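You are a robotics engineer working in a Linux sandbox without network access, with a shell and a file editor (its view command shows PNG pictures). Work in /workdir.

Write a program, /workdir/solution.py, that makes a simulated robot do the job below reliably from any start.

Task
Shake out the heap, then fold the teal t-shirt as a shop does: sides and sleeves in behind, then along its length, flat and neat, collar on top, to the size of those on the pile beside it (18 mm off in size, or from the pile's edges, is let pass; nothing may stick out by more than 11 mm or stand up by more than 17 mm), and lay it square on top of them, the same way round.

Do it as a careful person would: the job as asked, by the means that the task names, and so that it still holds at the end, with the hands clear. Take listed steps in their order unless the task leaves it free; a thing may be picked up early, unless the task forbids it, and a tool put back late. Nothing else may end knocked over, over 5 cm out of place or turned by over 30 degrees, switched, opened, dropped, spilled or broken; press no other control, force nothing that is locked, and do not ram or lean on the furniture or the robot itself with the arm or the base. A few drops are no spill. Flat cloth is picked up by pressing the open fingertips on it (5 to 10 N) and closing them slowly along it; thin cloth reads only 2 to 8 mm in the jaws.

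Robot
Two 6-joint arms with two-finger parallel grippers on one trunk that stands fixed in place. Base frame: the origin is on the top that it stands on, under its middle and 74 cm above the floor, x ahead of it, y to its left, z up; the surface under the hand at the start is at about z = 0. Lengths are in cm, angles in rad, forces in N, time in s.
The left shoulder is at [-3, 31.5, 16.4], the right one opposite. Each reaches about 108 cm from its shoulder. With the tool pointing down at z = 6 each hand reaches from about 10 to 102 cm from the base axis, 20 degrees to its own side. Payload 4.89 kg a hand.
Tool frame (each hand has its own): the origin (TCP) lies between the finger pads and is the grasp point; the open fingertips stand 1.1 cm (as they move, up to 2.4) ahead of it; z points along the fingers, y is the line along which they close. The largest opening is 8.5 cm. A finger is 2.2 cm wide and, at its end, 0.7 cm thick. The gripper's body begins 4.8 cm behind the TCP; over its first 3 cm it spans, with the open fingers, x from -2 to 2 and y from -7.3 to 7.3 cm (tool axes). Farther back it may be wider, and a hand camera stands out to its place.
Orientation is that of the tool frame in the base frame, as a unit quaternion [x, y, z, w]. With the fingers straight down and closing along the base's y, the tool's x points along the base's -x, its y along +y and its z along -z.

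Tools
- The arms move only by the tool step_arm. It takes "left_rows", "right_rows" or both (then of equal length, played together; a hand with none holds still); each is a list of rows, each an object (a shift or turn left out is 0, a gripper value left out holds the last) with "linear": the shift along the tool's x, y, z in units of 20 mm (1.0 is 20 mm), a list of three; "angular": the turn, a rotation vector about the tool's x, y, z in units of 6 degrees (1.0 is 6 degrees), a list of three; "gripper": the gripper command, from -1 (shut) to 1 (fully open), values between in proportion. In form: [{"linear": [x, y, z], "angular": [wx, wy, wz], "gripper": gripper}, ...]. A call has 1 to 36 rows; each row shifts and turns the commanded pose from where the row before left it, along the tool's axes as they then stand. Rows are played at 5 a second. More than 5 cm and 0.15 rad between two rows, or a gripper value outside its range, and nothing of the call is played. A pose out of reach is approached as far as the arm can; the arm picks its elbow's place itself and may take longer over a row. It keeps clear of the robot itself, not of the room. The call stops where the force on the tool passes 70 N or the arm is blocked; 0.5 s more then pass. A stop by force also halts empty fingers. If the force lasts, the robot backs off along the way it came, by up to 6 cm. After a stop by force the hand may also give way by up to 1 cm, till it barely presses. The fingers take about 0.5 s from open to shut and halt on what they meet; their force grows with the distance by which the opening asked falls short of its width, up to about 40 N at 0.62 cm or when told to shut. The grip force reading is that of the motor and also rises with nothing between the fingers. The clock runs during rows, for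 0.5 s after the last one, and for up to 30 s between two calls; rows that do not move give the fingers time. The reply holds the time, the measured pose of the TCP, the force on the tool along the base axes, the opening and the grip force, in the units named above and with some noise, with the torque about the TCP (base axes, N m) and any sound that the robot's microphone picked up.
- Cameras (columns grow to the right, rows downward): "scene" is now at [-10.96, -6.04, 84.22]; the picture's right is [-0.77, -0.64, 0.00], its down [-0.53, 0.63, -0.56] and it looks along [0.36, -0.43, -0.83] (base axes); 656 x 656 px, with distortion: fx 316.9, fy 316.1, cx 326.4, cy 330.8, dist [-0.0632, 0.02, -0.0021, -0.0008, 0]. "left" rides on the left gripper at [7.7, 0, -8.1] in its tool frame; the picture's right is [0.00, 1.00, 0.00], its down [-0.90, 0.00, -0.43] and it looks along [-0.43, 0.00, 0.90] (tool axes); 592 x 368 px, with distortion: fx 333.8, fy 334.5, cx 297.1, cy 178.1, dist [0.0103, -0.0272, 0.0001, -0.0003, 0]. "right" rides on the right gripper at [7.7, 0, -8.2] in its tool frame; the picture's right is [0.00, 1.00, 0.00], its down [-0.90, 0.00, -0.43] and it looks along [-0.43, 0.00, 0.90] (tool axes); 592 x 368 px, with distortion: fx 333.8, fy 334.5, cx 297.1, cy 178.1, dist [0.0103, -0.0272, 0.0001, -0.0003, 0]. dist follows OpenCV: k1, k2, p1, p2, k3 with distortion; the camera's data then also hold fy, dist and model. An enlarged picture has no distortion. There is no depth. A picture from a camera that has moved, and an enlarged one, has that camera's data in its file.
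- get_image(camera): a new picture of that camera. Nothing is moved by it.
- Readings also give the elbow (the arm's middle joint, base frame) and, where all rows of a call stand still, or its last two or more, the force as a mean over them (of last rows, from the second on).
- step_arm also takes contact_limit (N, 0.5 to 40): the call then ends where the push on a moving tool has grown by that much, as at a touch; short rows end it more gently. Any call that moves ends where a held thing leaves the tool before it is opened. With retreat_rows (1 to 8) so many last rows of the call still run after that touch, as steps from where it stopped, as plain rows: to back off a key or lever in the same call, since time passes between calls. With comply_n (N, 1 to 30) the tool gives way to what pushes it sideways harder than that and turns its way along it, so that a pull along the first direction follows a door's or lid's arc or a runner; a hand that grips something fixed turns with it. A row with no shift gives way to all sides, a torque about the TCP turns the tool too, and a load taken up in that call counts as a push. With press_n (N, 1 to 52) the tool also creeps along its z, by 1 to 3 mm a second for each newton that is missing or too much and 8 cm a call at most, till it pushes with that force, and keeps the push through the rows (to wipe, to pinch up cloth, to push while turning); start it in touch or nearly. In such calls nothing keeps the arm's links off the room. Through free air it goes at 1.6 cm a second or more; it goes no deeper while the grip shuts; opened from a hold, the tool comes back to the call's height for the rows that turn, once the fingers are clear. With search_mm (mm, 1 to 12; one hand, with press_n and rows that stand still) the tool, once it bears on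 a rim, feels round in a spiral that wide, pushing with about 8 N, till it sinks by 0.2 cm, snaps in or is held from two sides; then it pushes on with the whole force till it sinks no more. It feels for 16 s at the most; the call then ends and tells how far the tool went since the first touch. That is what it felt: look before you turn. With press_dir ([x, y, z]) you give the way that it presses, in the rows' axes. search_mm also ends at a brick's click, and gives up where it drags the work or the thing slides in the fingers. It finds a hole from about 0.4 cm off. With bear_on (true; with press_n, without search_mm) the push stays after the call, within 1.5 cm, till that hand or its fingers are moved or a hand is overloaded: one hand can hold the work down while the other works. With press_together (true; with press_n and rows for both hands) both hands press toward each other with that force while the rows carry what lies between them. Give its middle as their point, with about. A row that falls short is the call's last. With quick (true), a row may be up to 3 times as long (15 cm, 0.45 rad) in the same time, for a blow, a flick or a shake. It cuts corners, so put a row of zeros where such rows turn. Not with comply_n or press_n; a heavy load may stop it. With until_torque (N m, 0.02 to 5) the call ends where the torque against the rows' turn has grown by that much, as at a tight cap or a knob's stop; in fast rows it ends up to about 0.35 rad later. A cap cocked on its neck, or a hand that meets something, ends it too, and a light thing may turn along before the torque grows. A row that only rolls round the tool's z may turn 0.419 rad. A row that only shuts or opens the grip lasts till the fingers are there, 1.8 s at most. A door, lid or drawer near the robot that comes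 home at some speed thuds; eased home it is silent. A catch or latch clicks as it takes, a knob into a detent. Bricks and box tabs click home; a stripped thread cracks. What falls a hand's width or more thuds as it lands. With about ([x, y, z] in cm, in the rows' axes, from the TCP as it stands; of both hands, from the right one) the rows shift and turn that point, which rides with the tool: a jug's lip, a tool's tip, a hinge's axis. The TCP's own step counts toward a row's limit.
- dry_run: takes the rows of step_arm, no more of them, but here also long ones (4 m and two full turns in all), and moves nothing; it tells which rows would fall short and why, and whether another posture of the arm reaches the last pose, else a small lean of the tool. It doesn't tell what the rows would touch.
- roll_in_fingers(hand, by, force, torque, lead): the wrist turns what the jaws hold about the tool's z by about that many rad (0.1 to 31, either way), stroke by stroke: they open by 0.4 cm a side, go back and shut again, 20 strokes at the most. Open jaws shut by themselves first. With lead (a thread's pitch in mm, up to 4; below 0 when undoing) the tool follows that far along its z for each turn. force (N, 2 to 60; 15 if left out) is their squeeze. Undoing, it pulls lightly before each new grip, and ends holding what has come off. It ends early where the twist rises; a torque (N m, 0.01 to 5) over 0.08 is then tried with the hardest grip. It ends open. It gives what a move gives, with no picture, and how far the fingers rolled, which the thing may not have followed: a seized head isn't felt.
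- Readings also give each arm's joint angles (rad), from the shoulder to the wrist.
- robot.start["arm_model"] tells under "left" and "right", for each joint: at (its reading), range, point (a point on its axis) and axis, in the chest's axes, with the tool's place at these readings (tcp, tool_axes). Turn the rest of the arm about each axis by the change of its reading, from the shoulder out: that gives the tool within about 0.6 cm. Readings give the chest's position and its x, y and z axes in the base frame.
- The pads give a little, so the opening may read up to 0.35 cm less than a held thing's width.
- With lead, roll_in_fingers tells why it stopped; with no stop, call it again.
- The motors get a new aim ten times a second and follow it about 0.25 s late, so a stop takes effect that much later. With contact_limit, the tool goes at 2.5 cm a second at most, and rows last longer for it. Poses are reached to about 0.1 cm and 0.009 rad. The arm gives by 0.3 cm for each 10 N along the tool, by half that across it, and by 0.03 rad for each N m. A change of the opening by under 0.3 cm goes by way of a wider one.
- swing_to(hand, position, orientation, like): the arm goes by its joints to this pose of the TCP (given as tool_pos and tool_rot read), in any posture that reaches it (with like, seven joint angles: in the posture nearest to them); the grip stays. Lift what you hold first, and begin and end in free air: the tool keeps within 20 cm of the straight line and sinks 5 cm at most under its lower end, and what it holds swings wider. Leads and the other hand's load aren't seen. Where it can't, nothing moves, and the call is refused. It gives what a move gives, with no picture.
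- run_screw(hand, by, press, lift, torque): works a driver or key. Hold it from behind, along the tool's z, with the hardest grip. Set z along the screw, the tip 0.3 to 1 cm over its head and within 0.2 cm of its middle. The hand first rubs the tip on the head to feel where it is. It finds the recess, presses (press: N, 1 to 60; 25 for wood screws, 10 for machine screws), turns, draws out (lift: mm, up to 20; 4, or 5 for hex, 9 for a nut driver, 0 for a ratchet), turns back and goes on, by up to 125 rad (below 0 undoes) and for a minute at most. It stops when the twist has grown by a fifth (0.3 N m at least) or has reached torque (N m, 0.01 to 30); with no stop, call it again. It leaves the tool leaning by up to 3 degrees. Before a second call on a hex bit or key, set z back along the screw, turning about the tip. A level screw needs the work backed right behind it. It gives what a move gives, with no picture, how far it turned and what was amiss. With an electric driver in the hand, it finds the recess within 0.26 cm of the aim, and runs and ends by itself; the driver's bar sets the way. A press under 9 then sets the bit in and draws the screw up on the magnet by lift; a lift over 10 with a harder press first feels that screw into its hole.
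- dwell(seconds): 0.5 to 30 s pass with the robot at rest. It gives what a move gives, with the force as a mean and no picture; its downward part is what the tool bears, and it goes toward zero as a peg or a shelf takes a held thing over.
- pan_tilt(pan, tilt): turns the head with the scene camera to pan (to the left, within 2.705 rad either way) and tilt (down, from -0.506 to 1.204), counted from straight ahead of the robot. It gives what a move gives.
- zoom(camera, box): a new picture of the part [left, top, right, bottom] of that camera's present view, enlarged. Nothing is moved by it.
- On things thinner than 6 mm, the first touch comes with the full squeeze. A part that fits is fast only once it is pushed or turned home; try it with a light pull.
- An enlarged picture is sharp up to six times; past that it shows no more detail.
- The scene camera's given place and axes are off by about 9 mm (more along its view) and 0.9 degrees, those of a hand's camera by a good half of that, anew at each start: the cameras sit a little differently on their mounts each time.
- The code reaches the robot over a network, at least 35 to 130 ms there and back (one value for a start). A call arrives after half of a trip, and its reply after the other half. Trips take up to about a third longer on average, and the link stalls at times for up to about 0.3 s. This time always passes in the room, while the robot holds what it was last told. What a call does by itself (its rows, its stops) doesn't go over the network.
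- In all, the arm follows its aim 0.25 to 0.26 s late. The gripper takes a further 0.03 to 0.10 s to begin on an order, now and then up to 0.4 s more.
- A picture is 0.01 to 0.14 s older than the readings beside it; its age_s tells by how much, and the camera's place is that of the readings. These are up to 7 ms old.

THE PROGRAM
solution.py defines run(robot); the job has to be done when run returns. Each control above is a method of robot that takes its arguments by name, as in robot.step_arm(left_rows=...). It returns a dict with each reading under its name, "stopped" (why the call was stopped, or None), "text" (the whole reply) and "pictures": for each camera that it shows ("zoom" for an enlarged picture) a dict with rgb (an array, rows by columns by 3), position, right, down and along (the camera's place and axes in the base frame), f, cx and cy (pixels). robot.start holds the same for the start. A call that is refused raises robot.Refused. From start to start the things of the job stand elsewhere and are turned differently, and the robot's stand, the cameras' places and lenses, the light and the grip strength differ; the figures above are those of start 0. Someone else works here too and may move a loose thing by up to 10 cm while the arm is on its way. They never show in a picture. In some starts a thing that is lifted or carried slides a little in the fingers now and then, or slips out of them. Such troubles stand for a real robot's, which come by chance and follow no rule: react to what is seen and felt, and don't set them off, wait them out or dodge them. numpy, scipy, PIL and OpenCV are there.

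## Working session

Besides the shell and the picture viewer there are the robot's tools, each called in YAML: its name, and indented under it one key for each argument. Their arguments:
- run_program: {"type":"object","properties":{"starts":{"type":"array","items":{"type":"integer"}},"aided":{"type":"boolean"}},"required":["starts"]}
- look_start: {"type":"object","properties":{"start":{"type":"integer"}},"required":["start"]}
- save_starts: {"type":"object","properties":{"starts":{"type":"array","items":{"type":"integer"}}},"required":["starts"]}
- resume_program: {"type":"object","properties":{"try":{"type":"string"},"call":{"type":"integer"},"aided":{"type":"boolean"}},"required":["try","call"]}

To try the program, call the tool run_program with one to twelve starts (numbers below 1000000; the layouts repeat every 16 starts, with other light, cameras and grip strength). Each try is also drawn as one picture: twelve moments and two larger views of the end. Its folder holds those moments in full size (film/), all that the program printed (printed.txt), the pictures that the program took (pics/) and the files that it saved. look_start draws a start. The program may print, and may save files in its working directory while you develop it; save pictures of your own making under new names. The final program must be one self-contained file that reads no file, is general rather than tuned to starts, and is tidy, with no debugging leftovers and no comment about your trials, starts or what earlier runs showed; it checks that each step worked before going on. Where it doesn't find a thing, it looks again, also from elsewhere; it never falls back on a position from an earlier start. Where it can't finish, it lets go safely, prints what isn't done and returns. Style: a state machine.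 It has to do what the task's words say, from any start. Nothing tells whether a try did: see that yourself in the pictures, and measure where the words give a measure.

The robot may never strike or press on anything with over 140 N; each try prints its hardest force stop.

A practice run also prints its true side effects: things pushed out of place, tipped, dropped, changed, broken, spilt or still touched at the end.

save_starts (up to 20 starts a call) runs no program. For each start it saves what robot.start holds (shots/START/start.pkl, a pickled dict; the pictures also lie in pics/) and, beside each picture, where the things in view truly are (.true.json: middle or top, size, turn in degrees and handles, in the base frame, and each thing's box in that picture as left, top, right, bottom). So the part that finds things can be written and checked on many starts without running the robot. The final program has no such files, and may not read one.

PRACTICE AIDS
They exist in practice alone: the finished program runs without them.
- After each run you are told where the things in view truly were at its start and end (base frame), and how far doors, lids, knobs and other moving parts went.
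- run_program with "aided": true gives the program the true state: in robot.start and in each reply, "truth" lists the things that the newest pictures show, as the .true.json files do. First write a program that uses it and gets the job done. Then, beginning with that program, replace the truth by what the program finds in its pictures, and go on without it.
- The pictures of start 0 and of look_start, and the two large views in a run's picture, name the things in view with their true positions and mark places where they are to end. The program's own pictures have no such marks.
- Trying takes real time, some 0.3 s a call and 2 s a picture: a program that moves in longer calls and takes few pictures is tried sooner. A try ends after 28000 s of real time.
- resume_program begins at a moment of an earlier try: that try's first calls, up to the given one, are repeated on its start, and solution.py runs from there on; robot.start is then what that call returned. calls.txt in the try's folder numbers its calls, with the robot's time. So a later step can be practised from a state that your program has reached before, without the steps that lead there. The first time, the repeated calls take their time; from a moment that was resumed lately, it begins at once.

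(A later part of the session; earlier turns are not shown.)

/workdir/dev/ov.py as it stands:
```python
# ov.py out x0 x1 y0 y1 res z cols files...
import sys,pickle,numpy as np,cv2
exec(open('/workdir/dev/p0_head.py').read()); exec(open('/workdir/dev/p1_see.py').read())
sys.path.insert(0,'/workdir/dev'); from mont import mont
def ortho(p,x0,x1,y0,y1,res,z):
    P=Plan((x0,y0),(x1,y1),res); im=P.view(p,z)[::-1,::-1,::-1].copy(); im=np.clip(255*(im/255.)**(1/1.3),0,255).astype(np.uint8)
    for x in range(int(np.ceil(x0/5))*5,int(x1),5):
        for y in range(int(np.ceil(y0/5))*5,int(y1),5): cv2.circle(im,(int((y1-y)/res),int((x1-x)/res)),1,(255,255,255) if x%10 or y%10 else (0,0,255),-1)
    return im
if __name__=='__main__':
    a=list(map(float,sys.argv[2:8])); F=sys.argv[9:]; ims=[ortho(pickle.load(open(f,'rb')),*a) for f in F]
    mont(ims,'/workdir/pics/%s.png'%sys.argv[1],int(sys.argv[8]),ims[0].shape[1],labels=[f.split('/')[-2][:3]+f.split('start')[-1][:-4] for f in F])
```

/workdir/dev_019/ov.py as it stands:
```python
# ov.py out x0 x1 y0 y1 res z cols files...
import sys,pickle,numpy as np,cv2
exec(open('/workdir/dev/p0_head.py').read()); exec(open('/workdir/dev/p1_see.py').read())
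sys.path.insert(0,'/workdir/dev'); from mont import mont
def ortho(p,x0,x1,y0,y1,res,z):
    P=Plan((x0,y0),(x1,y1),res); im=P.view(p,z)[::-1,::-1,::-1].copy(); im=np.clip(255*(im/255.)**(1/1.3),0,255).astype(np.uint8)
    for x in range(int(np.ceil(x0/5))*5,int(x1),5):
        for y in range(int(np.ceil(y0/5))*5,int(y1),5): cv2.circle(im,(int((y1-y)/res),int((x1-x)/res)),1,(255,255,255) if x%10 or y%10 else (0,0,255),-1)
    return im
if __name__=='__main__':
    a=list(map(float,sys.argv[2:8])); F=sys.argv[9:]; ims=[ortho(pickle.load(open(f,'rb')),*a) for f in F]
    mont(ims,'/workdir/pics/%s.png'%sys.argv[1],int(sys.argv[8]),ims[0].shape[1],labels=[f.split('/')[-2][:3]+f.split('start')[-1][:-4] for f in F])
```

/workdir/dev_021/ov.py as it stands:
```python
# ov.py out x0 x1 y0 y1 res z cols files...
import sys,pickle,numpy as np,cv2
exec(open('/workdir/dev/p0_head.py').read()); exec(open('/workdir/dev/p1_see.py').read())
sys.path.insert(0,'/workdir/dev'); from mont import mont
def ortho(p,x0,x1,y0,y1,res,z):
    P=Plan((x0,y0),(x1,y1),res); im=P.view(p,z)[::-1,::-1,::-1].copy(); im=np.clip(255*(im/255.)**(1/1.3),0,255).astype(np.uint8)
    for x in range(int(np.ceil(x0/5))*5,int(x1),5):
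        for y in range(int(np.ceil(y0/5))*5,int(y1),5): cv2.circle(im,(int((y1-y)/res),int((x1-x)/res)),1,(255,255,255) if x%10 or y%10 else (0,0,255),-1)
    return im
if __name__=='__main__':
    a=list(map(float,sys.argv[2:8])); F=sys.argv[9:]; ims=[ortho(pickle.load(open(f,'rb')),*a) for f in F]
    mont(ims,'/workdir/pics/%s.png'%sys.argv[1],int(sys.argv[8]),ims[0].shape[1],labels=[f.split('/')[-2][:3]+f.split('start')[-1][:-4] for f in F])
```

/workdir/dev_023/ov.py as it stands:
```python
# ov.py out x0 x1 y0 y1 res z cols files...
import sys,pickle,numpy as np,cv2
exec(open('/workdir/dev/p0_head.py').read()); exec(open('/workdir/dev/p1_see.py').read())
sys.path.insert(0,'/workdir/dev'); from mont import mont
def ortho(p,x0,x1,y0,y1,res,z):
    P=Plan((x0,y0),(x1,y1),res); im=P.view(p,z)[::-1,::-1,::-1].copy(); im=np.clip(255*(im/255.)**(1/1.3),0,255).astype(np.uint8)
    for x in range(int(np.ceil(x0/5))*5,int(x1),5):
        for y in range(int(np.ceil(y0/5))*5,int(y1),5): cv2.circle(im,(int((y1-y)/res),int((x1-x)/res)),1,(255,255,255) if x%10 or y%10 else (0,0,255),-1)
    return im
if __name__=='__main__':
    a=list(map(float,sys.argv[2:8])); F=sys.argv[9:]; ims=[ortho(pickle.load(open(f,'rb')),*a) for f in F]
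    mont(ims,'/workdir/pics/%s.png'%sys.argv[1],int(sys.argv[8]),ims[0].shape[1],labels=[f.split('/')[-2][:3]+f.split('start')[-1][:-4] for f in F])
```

View /workdir/pics/m.png

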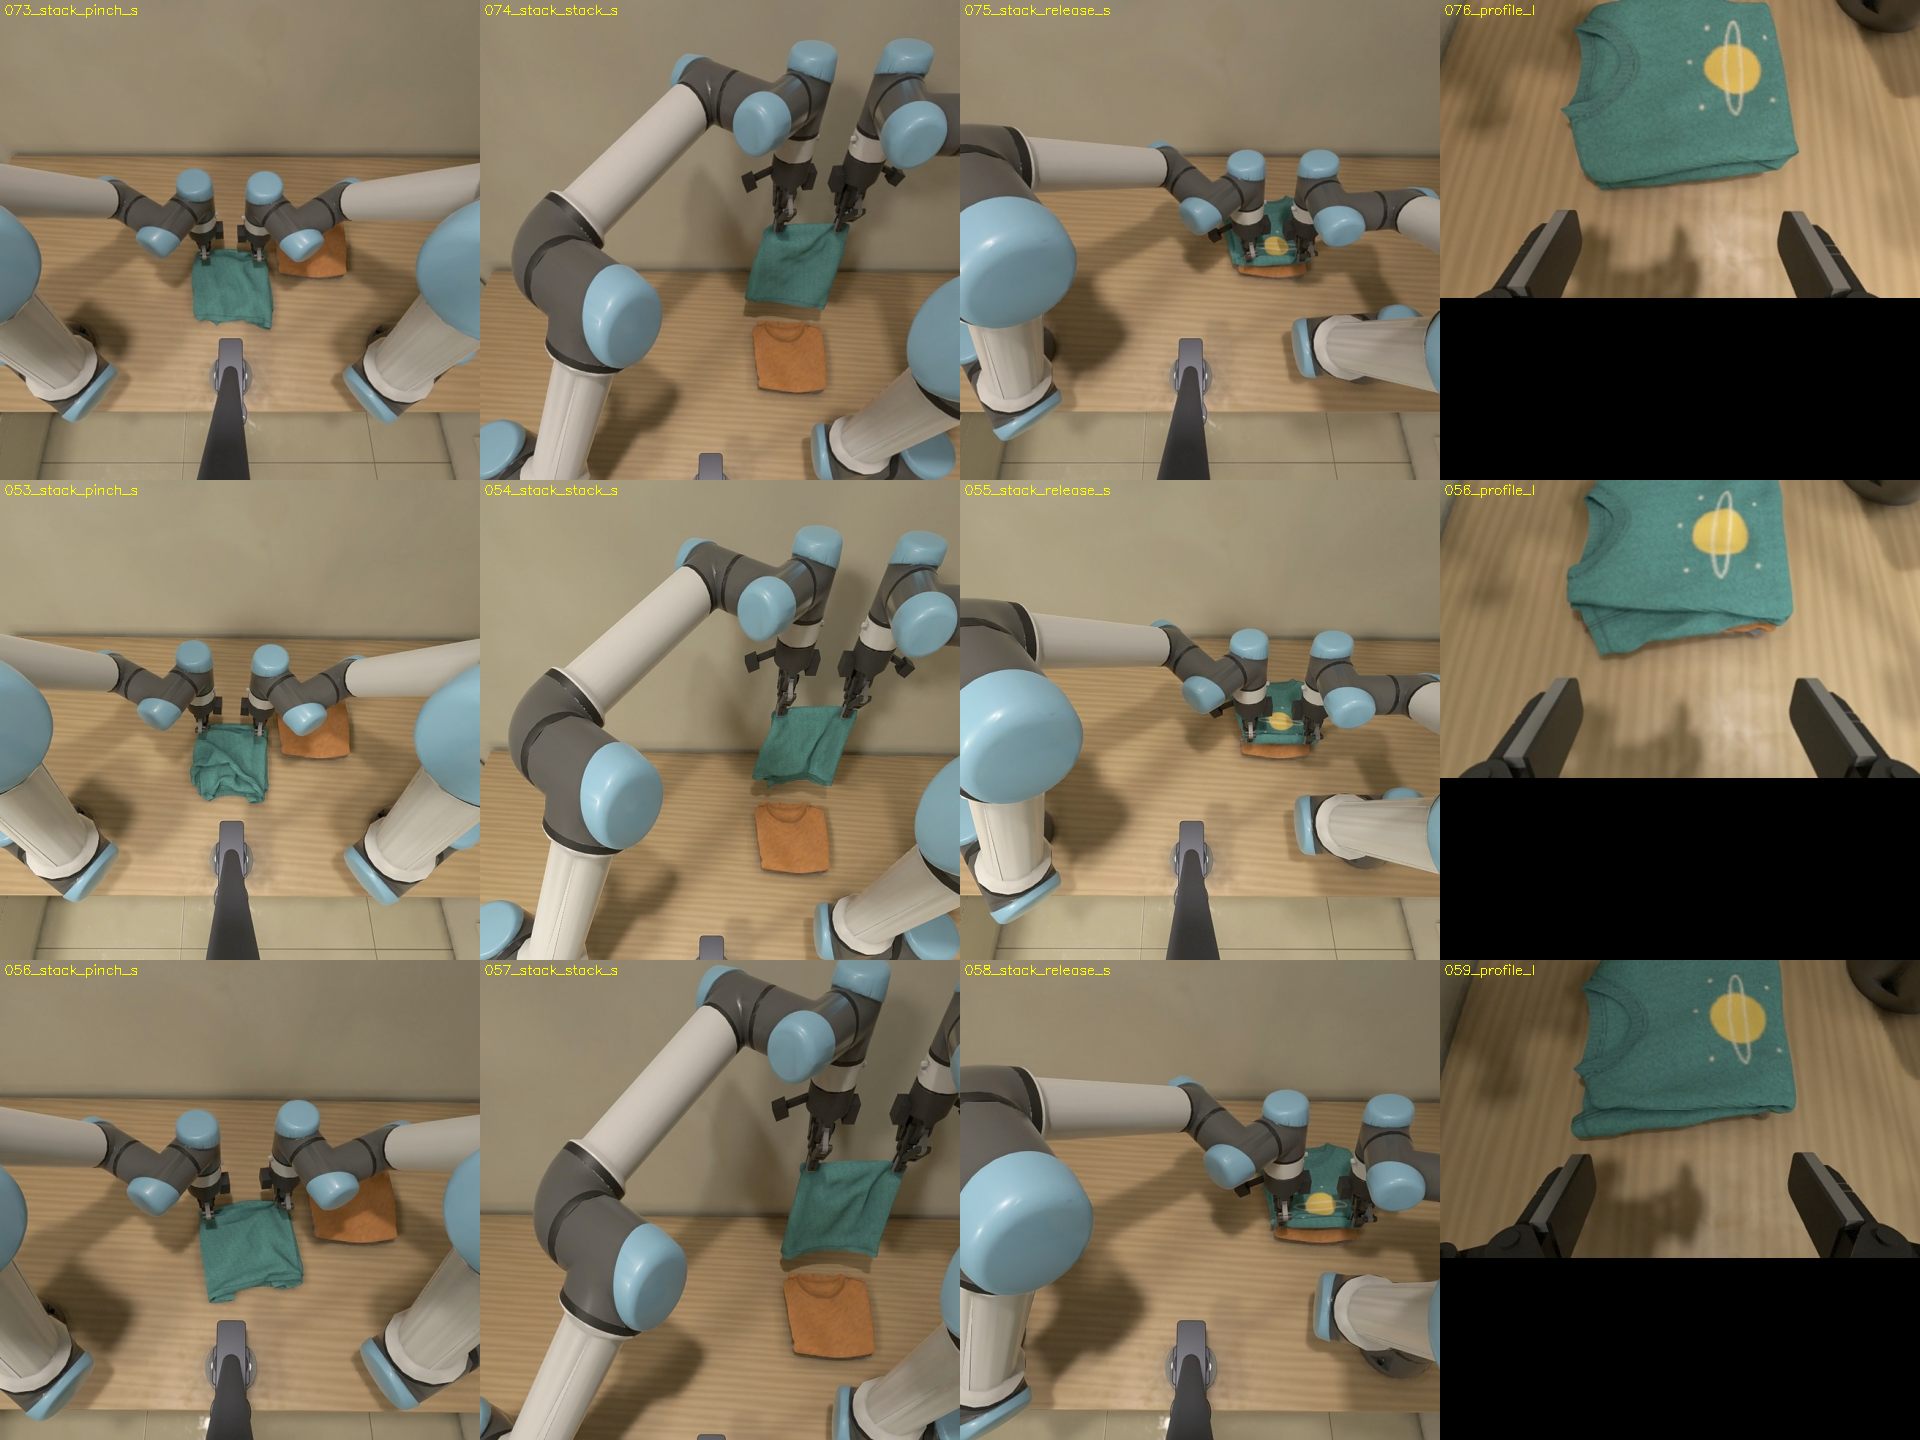

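```bash
cd /workdir && F=""; G=""; for s in 60 61 62 64 66 67 71 68; do d=runs/030_start$s; a=$(grep -B1 '>>   strip' $d/log.txt | grep -o '[0-9]*_overview_s' | tail -1); b=$(grep -B1 -m1 '>>   folded shirt' $d/log.txt | grep -o '[0-9]*_overview_s'); F="$F $d/$a.pkl"; G="$G $d/$b.pkl"; done; python3 dev/ov.py m 4 68 -16 18 0.14 1.0 8 $F $G
```

```text
(no output)
```

View /workdir/pics/m.png

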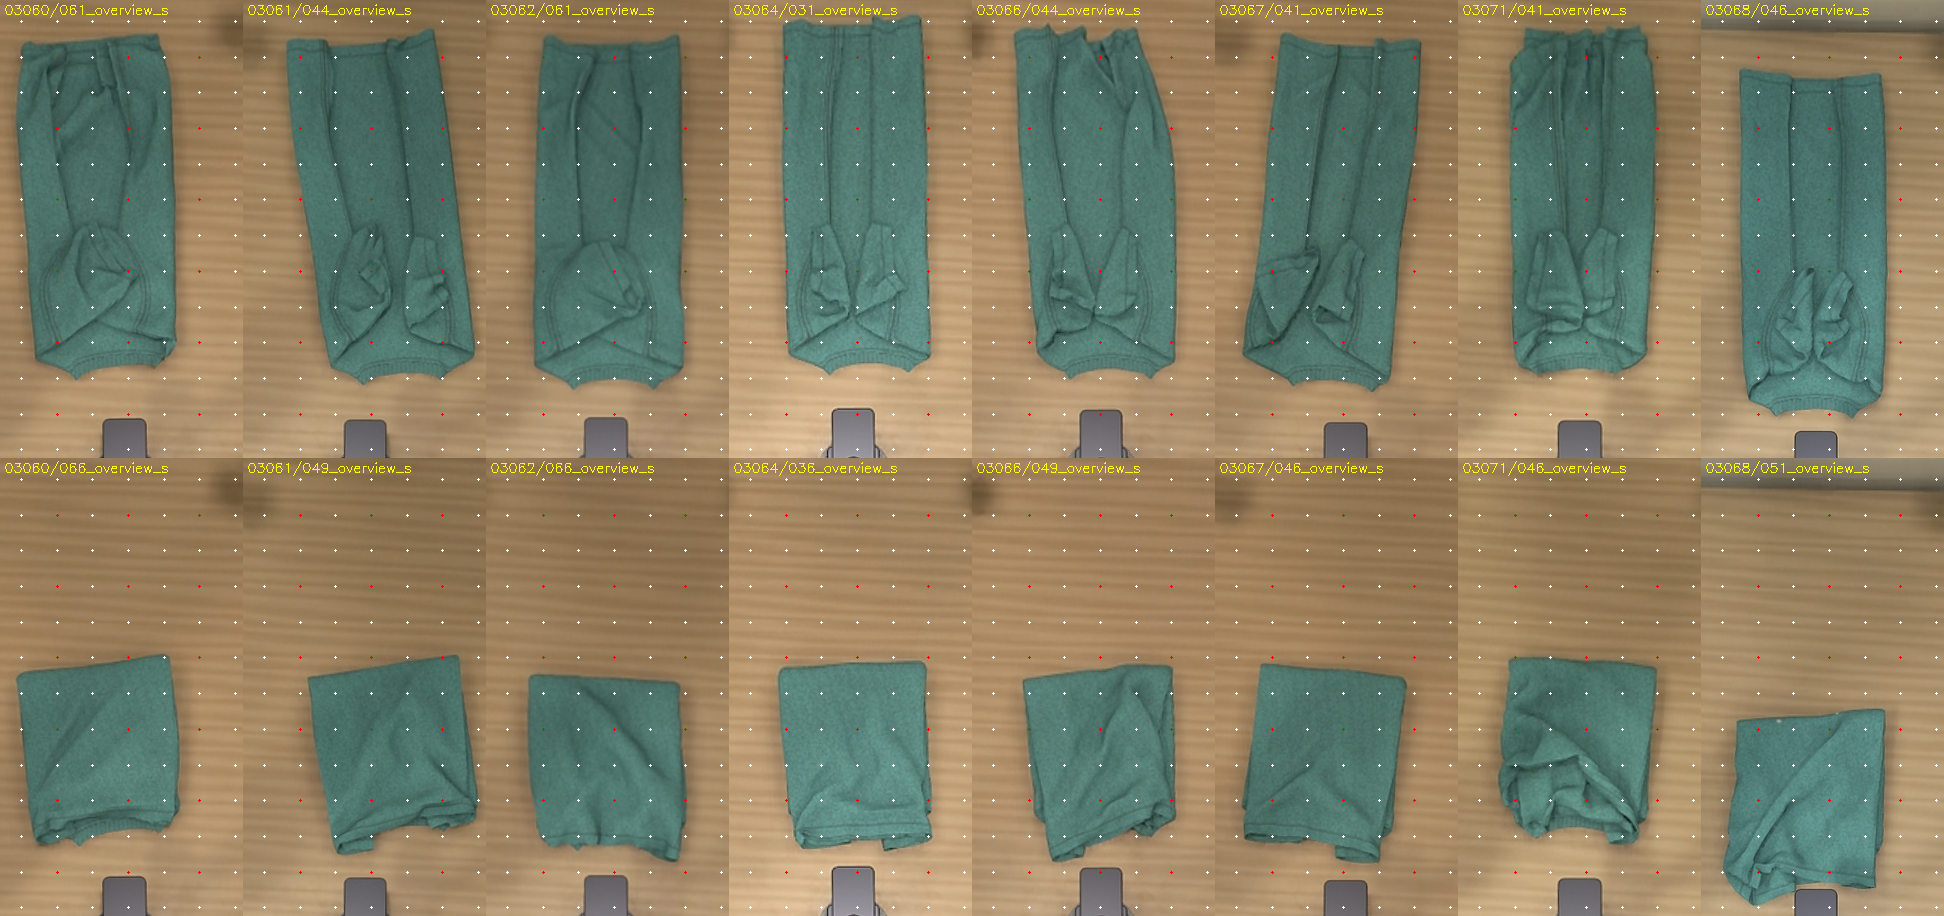

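```bash
cd /workdir && r=runs/030_start; python3 dev/ov.py m 6 70 -34 34 0.21 0.5 6 ${r}71/019_*.pkl ${r}71/023_*.pkl ${r}71/029_*.pkl ${r}71/033_*.pkl ${r}66/036_*.pkl ${r}62/037_*.pkl ${r}63/015_*.pkl ${r}63/020_*.pkl ${r}63/029_*.pkl ${r}63/037_*.pkl ${r}63/041_*.pkl ${r}63/045_*.pkl ${r}60/020_*.pkl ${r}60/024_*.pkl ${r}60/031_*.pkl ${r}65/027_*.pkl ${r}154/027_*.pkl ${r}154/045_*.pkl; grep -h 'push<' runs/030_start6[14]/log.txt | cut -c1-110
```

```text
#201 push<push_pile_home t 303.1 r2187 | 39.4 -14.5 -0.3 F 0.4 -0.3 1.3 o8.01 g0
#202 push<push_pile_home t 304.7 r2188 | 39.4 -14.6 -0.7 F -0.6 0.3 1.0 o8.01 g0
#203 push<push_pile_home t 309.6 r2282 | 39.3 -51.6 -0.6 F 0.9 0.8 0.1 o8.01 g0
#204 push<push_pile_home t 311.2 r2289 | 39.4 -49.7 13.4 F -0.6 -0.5 -0.2 o8.49 g0
#207 push<push_pile_home t 314.8 r2294 | 55.0 -63.2 -0.4 F -0.9 1.0 0.6 o8.0 g0
#208 push<push_pile_home t 316.1 r2295 | 55.0 -63.1 -0.7 F 0.3 0.0 0.9 o8.0 g0
#209 push<push_pile_home t 319.4 r2344 | 32.1 -61.6 -0.4 F 0.7 0.0 1.5 o8.0 g0
#210 push<push_pile_home t 321.0 r2348 | 34.3 -61.2 13.5 F 0.6 0.0 0.2 o8.53 g0
#155 push<push_pile_home t 242.5 r1713 | 38.5 -10.0 0.0 F -0.1 0.7 0.1 o8.07 g0
#156 push<push_pile_home t 244.1 r1713 | 38.5 -9.9 -0.7 F 0.6 -0.1 1.1 o8.07 g0
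#157 push<push_pile_home t 249.9 r1831 | 38.5 -54.3 -0.4 F -0.1 0.5 -0.5 o8.07 g0
#158 push<push_pile_home t 251.5 r1844 | 38.3 -52.4 13.8 F 0.6 0.2 -0.5 o8.54 g0
#161 push<push_pile_home t 255.3 r1848 | 53.8 -64.8 -0.0 F 0.1 0.0 -0.2 o8.04 g0
#162 push<push_pile_home t 256.8 r1849 | 53.9 -64.9 -0.7 F 0.4 0.2 -0.3 o8.04 g0
#163 push<push_pile_home t 259.8 r1893 | 35.6 -65.8 -0.7 F 0.9 -0.4 1.1 o8.04 g0
#164 push<push_pile_home t 261.6 r1898 | 37.8 -65.8 13.5 F -0.3 -0.4 -0.6 o8.53 g0
```

View /workdir/pics/m.png

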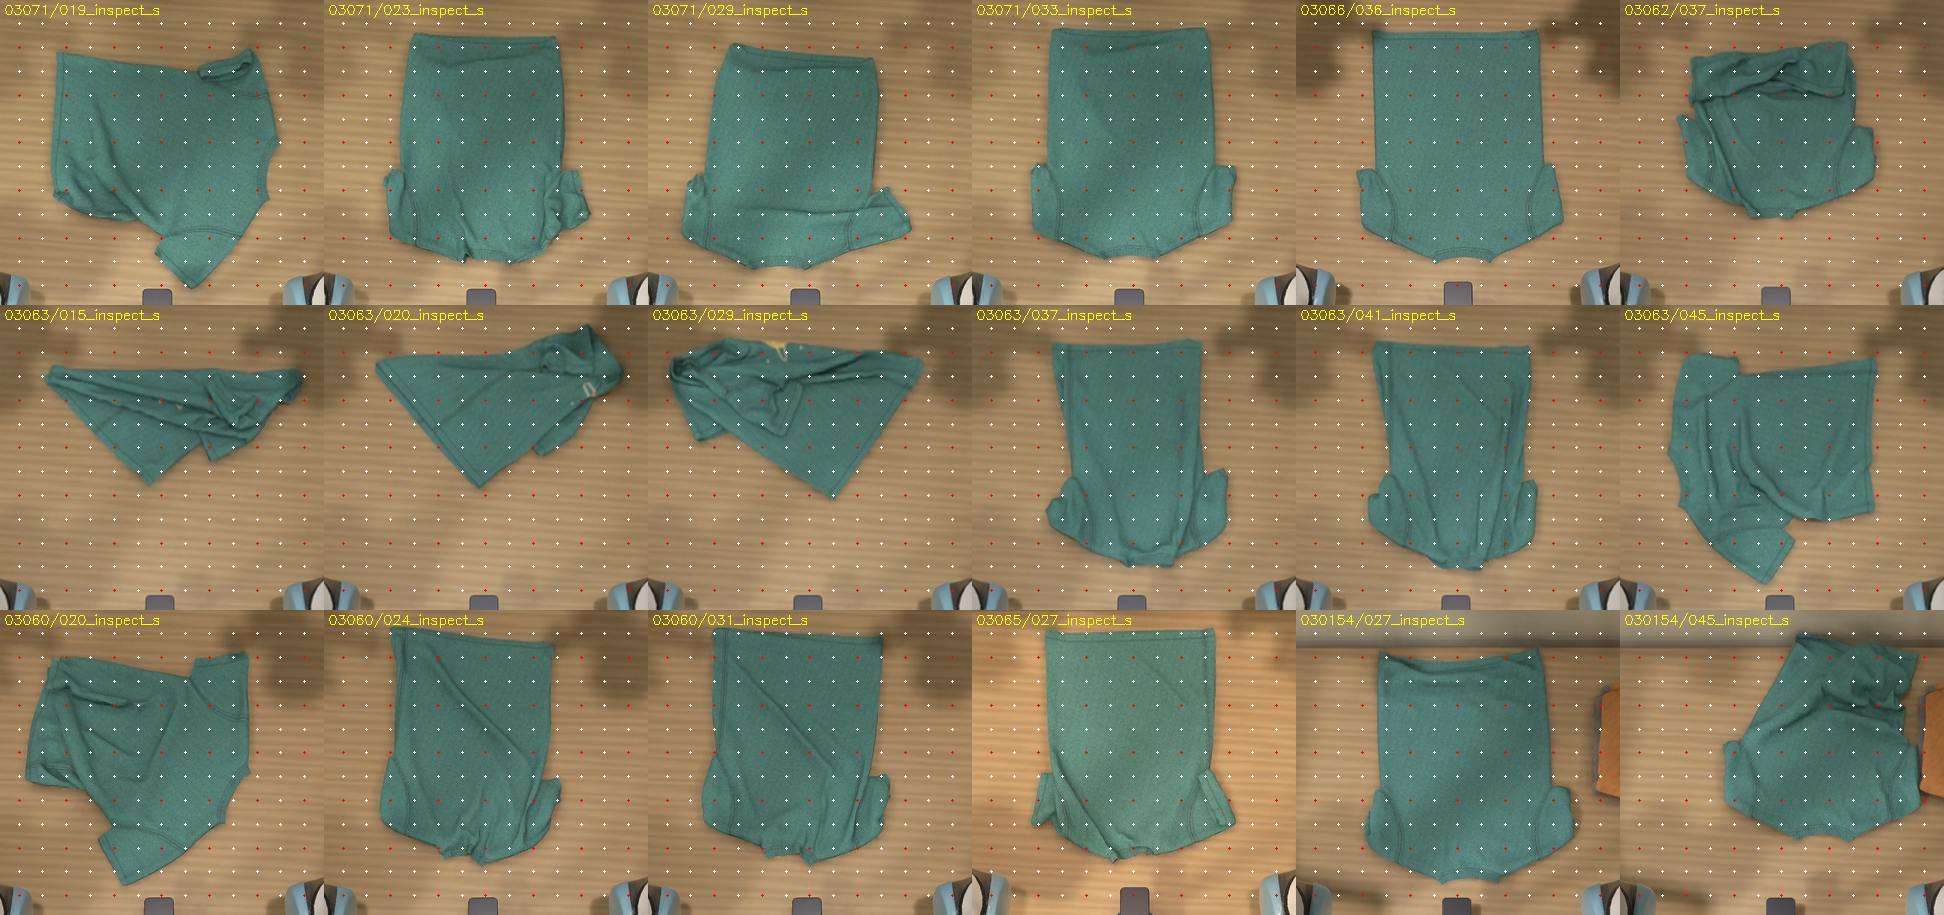

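```bash
cd /workdir; ls; ls dev; wc -l dev/p*.py; cat dev/build.sh; cat dev/p0_head.py
```

```text
__pycache__
dev
dev_019
dev_020
dev_021
dev_023
pics
runs
shots
solution.py
start0
arm.py
build.sh
dbg.py
e1.py
e10.py
e11.py
e12.py
e13.py
e14.py
e2.py
e3.py
e4.py
e5.py
e6.py
e7.py
e8.py
e9.py
fold.py
lib0.py
lib1.py
m6.py
m7.py
m8.py
m9.py
mock.py
mont.py
ms.sh
ov.py
overs.py
p0_head.py
p1_see.py
p2_skill.py
p3_job.py
seq.py
shape.py
sub.py
t1.py
t2.py
t3.py
t4.py
t5.py
t6.py
t8.py
tools.py
topview.py
unfold.py
vis_old.py
  229 dev/p0_head.py
  388 dev/p1_see.py
  254 dev/p2_skill.py
  629 dev/p3_job.py
 1500 total
#!/bin/bash
cd /workdir; cat dev/p0_head.py dev/p1_see.py dev/p2_skill.py dev/p3_job.py dev/dbg.py "$@" > solution.py; python3 -m py_compile solution.py && wc -l solution.py
"""Shakes out the teal t-shirt, folds it as a shop does and lays it on the pile.

The shirt is hung by its corners until it lies face down with the collar toward the robot.
Its sides are folded in and its hem is folded to the shoulders. The pile is then slid to where
both hands reach it, the folded shirt is turned over onto it, and the pile is pushed home.

Lengths are in cm and angles in degrees, unless a name says otherwise.
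"""
from collections import Counter, namedtuple
from contextlib import suppress

import cv2
import numpy as np
from scipy import ndimage, optimize
from scipy.spatial.transform import Rotation

HANDS = ("left", "right")
SIDE = {"left": 1, "right": -1}
OTHER = {"left": "right", "right": "left"}
DOWN = np.diag([-1.0, 1.0, -1.0])
TIP = 2.4
OPEN = 8.5
X, Y = np.eye(2)
# The arm: height of its shoulder, lengths of its links, and the way from the fingertips to the wrist.
SHOULDER, UPPER_ARM, FOREARM, WRIST_LINK, WRIST_OFFSET, WRIST = 16.3, 42.5, 39.2, 10.0, 13.3, 25.0
# Knuckles, camera and wrist as balls in the tool frame.
BULGES = np.array([[0, 6, -7, 1], [0, -6, -7, 1], [7.7, 0, -8.2, 2.5], [0, 0, -23, 6], [0, 0, -28, 5]])


class Setback(Exception):
    """A step went wrong in a way that letting go and looking again may mend."""


# ------------------------------------------------------------------ geometry

def every(hands, value):
    return {hand: value for hand in hands}


def unit(v):
    v = np.asarray(v, float)
    return v / max(np.linalg.norm(v), 1e-9)


def turned(xy, radians):
    c, s = np.cos(radians), np.sin(radians)
    return np.stack([c * xy[..., 0] - s * xy[..., 1], s * xy[..., 0] + c * xy[..., 1]], -1)


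def left_of(d):
    return np.array([-d[1], d[0]])


def heading(d):
    return np.degrees(np.arctan2(d[1], d[0]))


def toward(degrees):
    return turned(X, np.radians(degrees))


def nearest(angle, wanted, period=360):
    return wanted + (angle - wanted + period / 2) % period - period / 2


def jaw_yaw(d, wanted):
    """The yaw nearest to the wanted one at which the jaws close along d."""
    return nearest(heading(d) - 90, wanted, 180)


def pose(xy, z, yaw=0.0, lean=(0.0, 0.0)):
    """Place of the shut fingertips, yaw, and the way that the gripper's body leans (degrees)."""
    return np.array([*xy, z, yaw, *lean], float)


def shifted(p, xy=(0.0, 0.0), z=0.0, lean=(0.0, 0.0)):
    return p + pose(xy, z, 0, lean)


def tool_frame(p):
    swing = Rotation.from_rotvec(np.radians([-p[5], p[4], 0]))
    axes = (swing * Rotation.from_euler("z", p[3], degrees=True)).as_matrix() @ DOWN
    return p[:3] - TIP * axes[:, 2], axes


# -------------------------------------------------------------------- motion

class Arms:
    """Keeps the commanded poses, gathers rows for both hands and plays them."""

    def __init__(self, robot):
        self.robot = robot
        self.reading = robot.start
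        self.rows = []
        self.at = {h: self.measured(h) for h in HANDS}
        self.base = {h: np.array(robot.start["arm_model"][h]["point"][0][:2]) for h in HANDS}
        self.wall = 60.0
        self.side_wall = every(HANDS, 200.0)
        self.cast = {}

    def measured(self, hand):
        axes = Rotation.from_quat(self.reading[hand + "_tool_rot"]).as_matrix()
        up = -axes[:, 2]
        lean = unit(up[:2]) * np.degrees(np.arccos(np.clip(up[2], -1, 1)))
        level = tool_frame(pose((0, 0), 0, 0, lean))[1].T @ axes
        joints = np.degrees(self.reading[hand + "_joint angles"])
        yaw = nearest(-heading(level[:2, 0]), SIDE[hand] * (joints[-1] - joints[0]))
        return np.r_[self.reading[hand + "_tool_pos"] - TIP * up, yaw, lean]

    def unloaded(self, hand):
        """The measured pose less what the arm gives under its load."""
        p, force = self.measured(hand), np.array(self.reading[hand + "_force"])
        along = tool_frame(p)[1][:, 2]
        p[:3] -= 0.015 * (force + along * (along @ force))
        return p

    def bearing(self, hand, xy):
        """The heading of the arm's plane, which is also the yaw at which the last joint is in mid range."""
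        away = xy - self.base[hand]
        return heading(away) + SIDE[hand] * np.degrees(np.arcsin(min(1, WRIST_OFFSET / np.linalg.norm(away))))

    def elbow(self, hand, wrist, up):
        plane = toward(self.bearing(hand, wrist[:2]))
        joint = wrist - WRIST_LINK * unit(np.cross([*left_of(plane), 0], up))
        out, high = (joint[:2] - self.base[hand]) @ plane, joint[2] - SHOULDER
        far = np.hypot(out, high)
        bend = np.arccos(np.clip((UPPER_ARM ** 2 + far ** 2 - FOREARM ** 2) / (2 * UPPER_ARM * far), -1, 1))
        return self.base[hand] + plane * UPPER_ARM * np.cos(np.arctan2(high, out) + bend)

    def roomward(self, hand, xy):
        """The way to lean that unfolds the arm: ahead, and inward for places between the bases."""
        return unit(X + Y * SIDE[hand] * min(0, SIDE[hand] * unit(xy - self.base[hand])[1]))

    def wall_lean(self, hand, p):
        """The least lean that must be added to a pose to keep the gripper and the elbow off the walls."""
        def trespass(lean):
            place, axes = tool_frame(shifted(p, lean=lean))
            balls = place + BULGES[:, :3] @ axes.T
            elbow = self.elbow(hand, p[:3] - WRIST * axes[:, 2], -axes[:, 2])
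            return ((balls[:, 0] + BULGES[:, 3]).max() - self.wall - 0.8, SIDE[hand] * elbow[1] + 7.5 - self.side_wall[hand],
                    (BULGES[:, 3] + 2 - balls[:, 2]).max(), 0)

        ahead, aside, _, _ = trespass(0 * X)
        if max(ahead, aside) <= 0:
            return 0 * X
        d = -X if ahead > aside else self.roomward(hand, p[:2])
        return d * min(range(0, 47, 2), key=lambda lean: max(trespass(lean * d)) + 0.01 * lean)

    def call(self, name, **arguments):
        reply = getattr(self.robot, name)(**arguments)
        if "left_tool_pos" in reply:
            self.reading = reply
        return reply

    def to(self, goals=None, grip=None, step=4.5, turn=0.135, rows=1):
        """Queues a straight move. grip maps a hand to an opening, or to a first and a last one."""
        goals = {h: shifted(goal, lean=self.wall_lean(h, goal)) for h, goal in (goals or {}).items()}
        for hand, goal in goals.items():
            change = goal - self.at[hand]
            angle = np.radians(np.linalg.norm(change[3:]))
            way = np.linalg.norm(change[:3]) + TIP * np.radians(np.linalg.norm(change[4:]))
            rows = max(rows, int(np.ceil(way / step)), int(np.ceil(angle / turn)))
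        start, lean = dict(self.at), every(goals, 0 * X)
        for k in range(1, rows + 1):
            row = {h: {} for h in {*goals, *(grip or ())}}
            for hand, goal in goals.items():
                place, axes = tool_frame(self.at[hand])
                between = start[hand] + (goal - start[hand]) * k / rows
                lean[hand] = lean[hand] + np.clip(self.wall_lean(hand, between) - lean[hand], -4, 4)
                self.at[hand] = shifted(between, lean=lean[hand])
                new_place, new_axes = tool_frame(self.at[hand])
                row[hand]["linear"] = (axes.T @ (new_place - place) / 2).tolist()
                row[hand]["angular"] = (Rotation.from_matrix(axes.T @ new_axes).as_rotvec(degrees=True) / 6).tolist()
            for hand, width in (grip or {}).items():
                first, last = np.broadcast_to(width, 2)
                row[hand]["gripper"] = float(2 * (first + (last - first) * k / rows) / OPEN - 1)
            self.rows.append(row)
        return self

    def fast(self, goals, grip=None):
        return self.to(goals, grip, step=12, turn=0.33)

    def by(self, hands, xy=(0.0, 0.0), z=0.0, **options):
        return self.to({h: shifted(self.at[h], xy[h] if isinstance(xy, dict) else xy, z) for h in hands}, **options)

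    def wait(self, rows=1):
        return self.to(rows=rows)

    def reachable(self, *stops):
        """Whether the arms could pass through these goals, by the robot's own dry run."""
        at, rows, self.rows = dict(self.at), self.rows, []
        for goals in stops:
            self.fast(goals)
        trial = {h + "_rows": [row.get(h, {}) for row in self.rows[:36]] for h in stops[0]}
        self.at, self.rows = at, rows
        return "fall short" not in self.call("dry_run", **trial)["text"]

    def go(self, **options):
        """Plays the queued rows; raises Setback unless the hands arrive or a touch was asked for."""
        rows, self.rows = self.rows, []
        if not rows:
            return
        hands = [h for h in HANDS if any(h in row for row in rows)] or ["left"]
        feeling = "press_n" in options or "contact_limit" in options
        if not feeling:
            options["quick"] = any(np.linalg.norm(r.get("linear", 0)) > 2.45 or np.linalg.norm(r.get("angular", 0)) > 1.4
                                   for row in rows for r in row.values())
        for first in range(0, len(rows), 36):
            part = {h + "_rows": [row.get(h, {}) for row in rows[first:first + 36]] for h in hands}
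            reply = self.call("step_arm", **part, **options)
            if reply["stopped"] or "out of reach" in reply["text"]:
                break
        off = max(np.linalg.norm(self.measured(h)[:3] - self.at[h][:3]) for h in hands)
        for hand in hands:
            error = self.unloaded(hand) - self.at[hand]
            if np.linalg.norm(error[3:]) < (4 if feeling else 1.2):
                error *= [1 if feeling or off > 1.2 else 0.5] * 3 + [0] * 3
            self.at[hand] = self.at[hand] + error
        if not feeling and (reply["stopped"] or off > 2):
            raise Setback(reply["stopped"] or "a hand did not get where it was sent")

    def picture(self, camera, box=None):
        if box is None:
            picture = self.call("get_image", camera=camera)["pictures"][camera]
        else:
            picture = self.call("zoom", camera=camera, box=list(box))["pictures"]["zoom"]
        if camera not in self.cast:
            self.cast[camera] = colour_cast(picture)
        return {**picture, "cast": self.cast[camera]}
```

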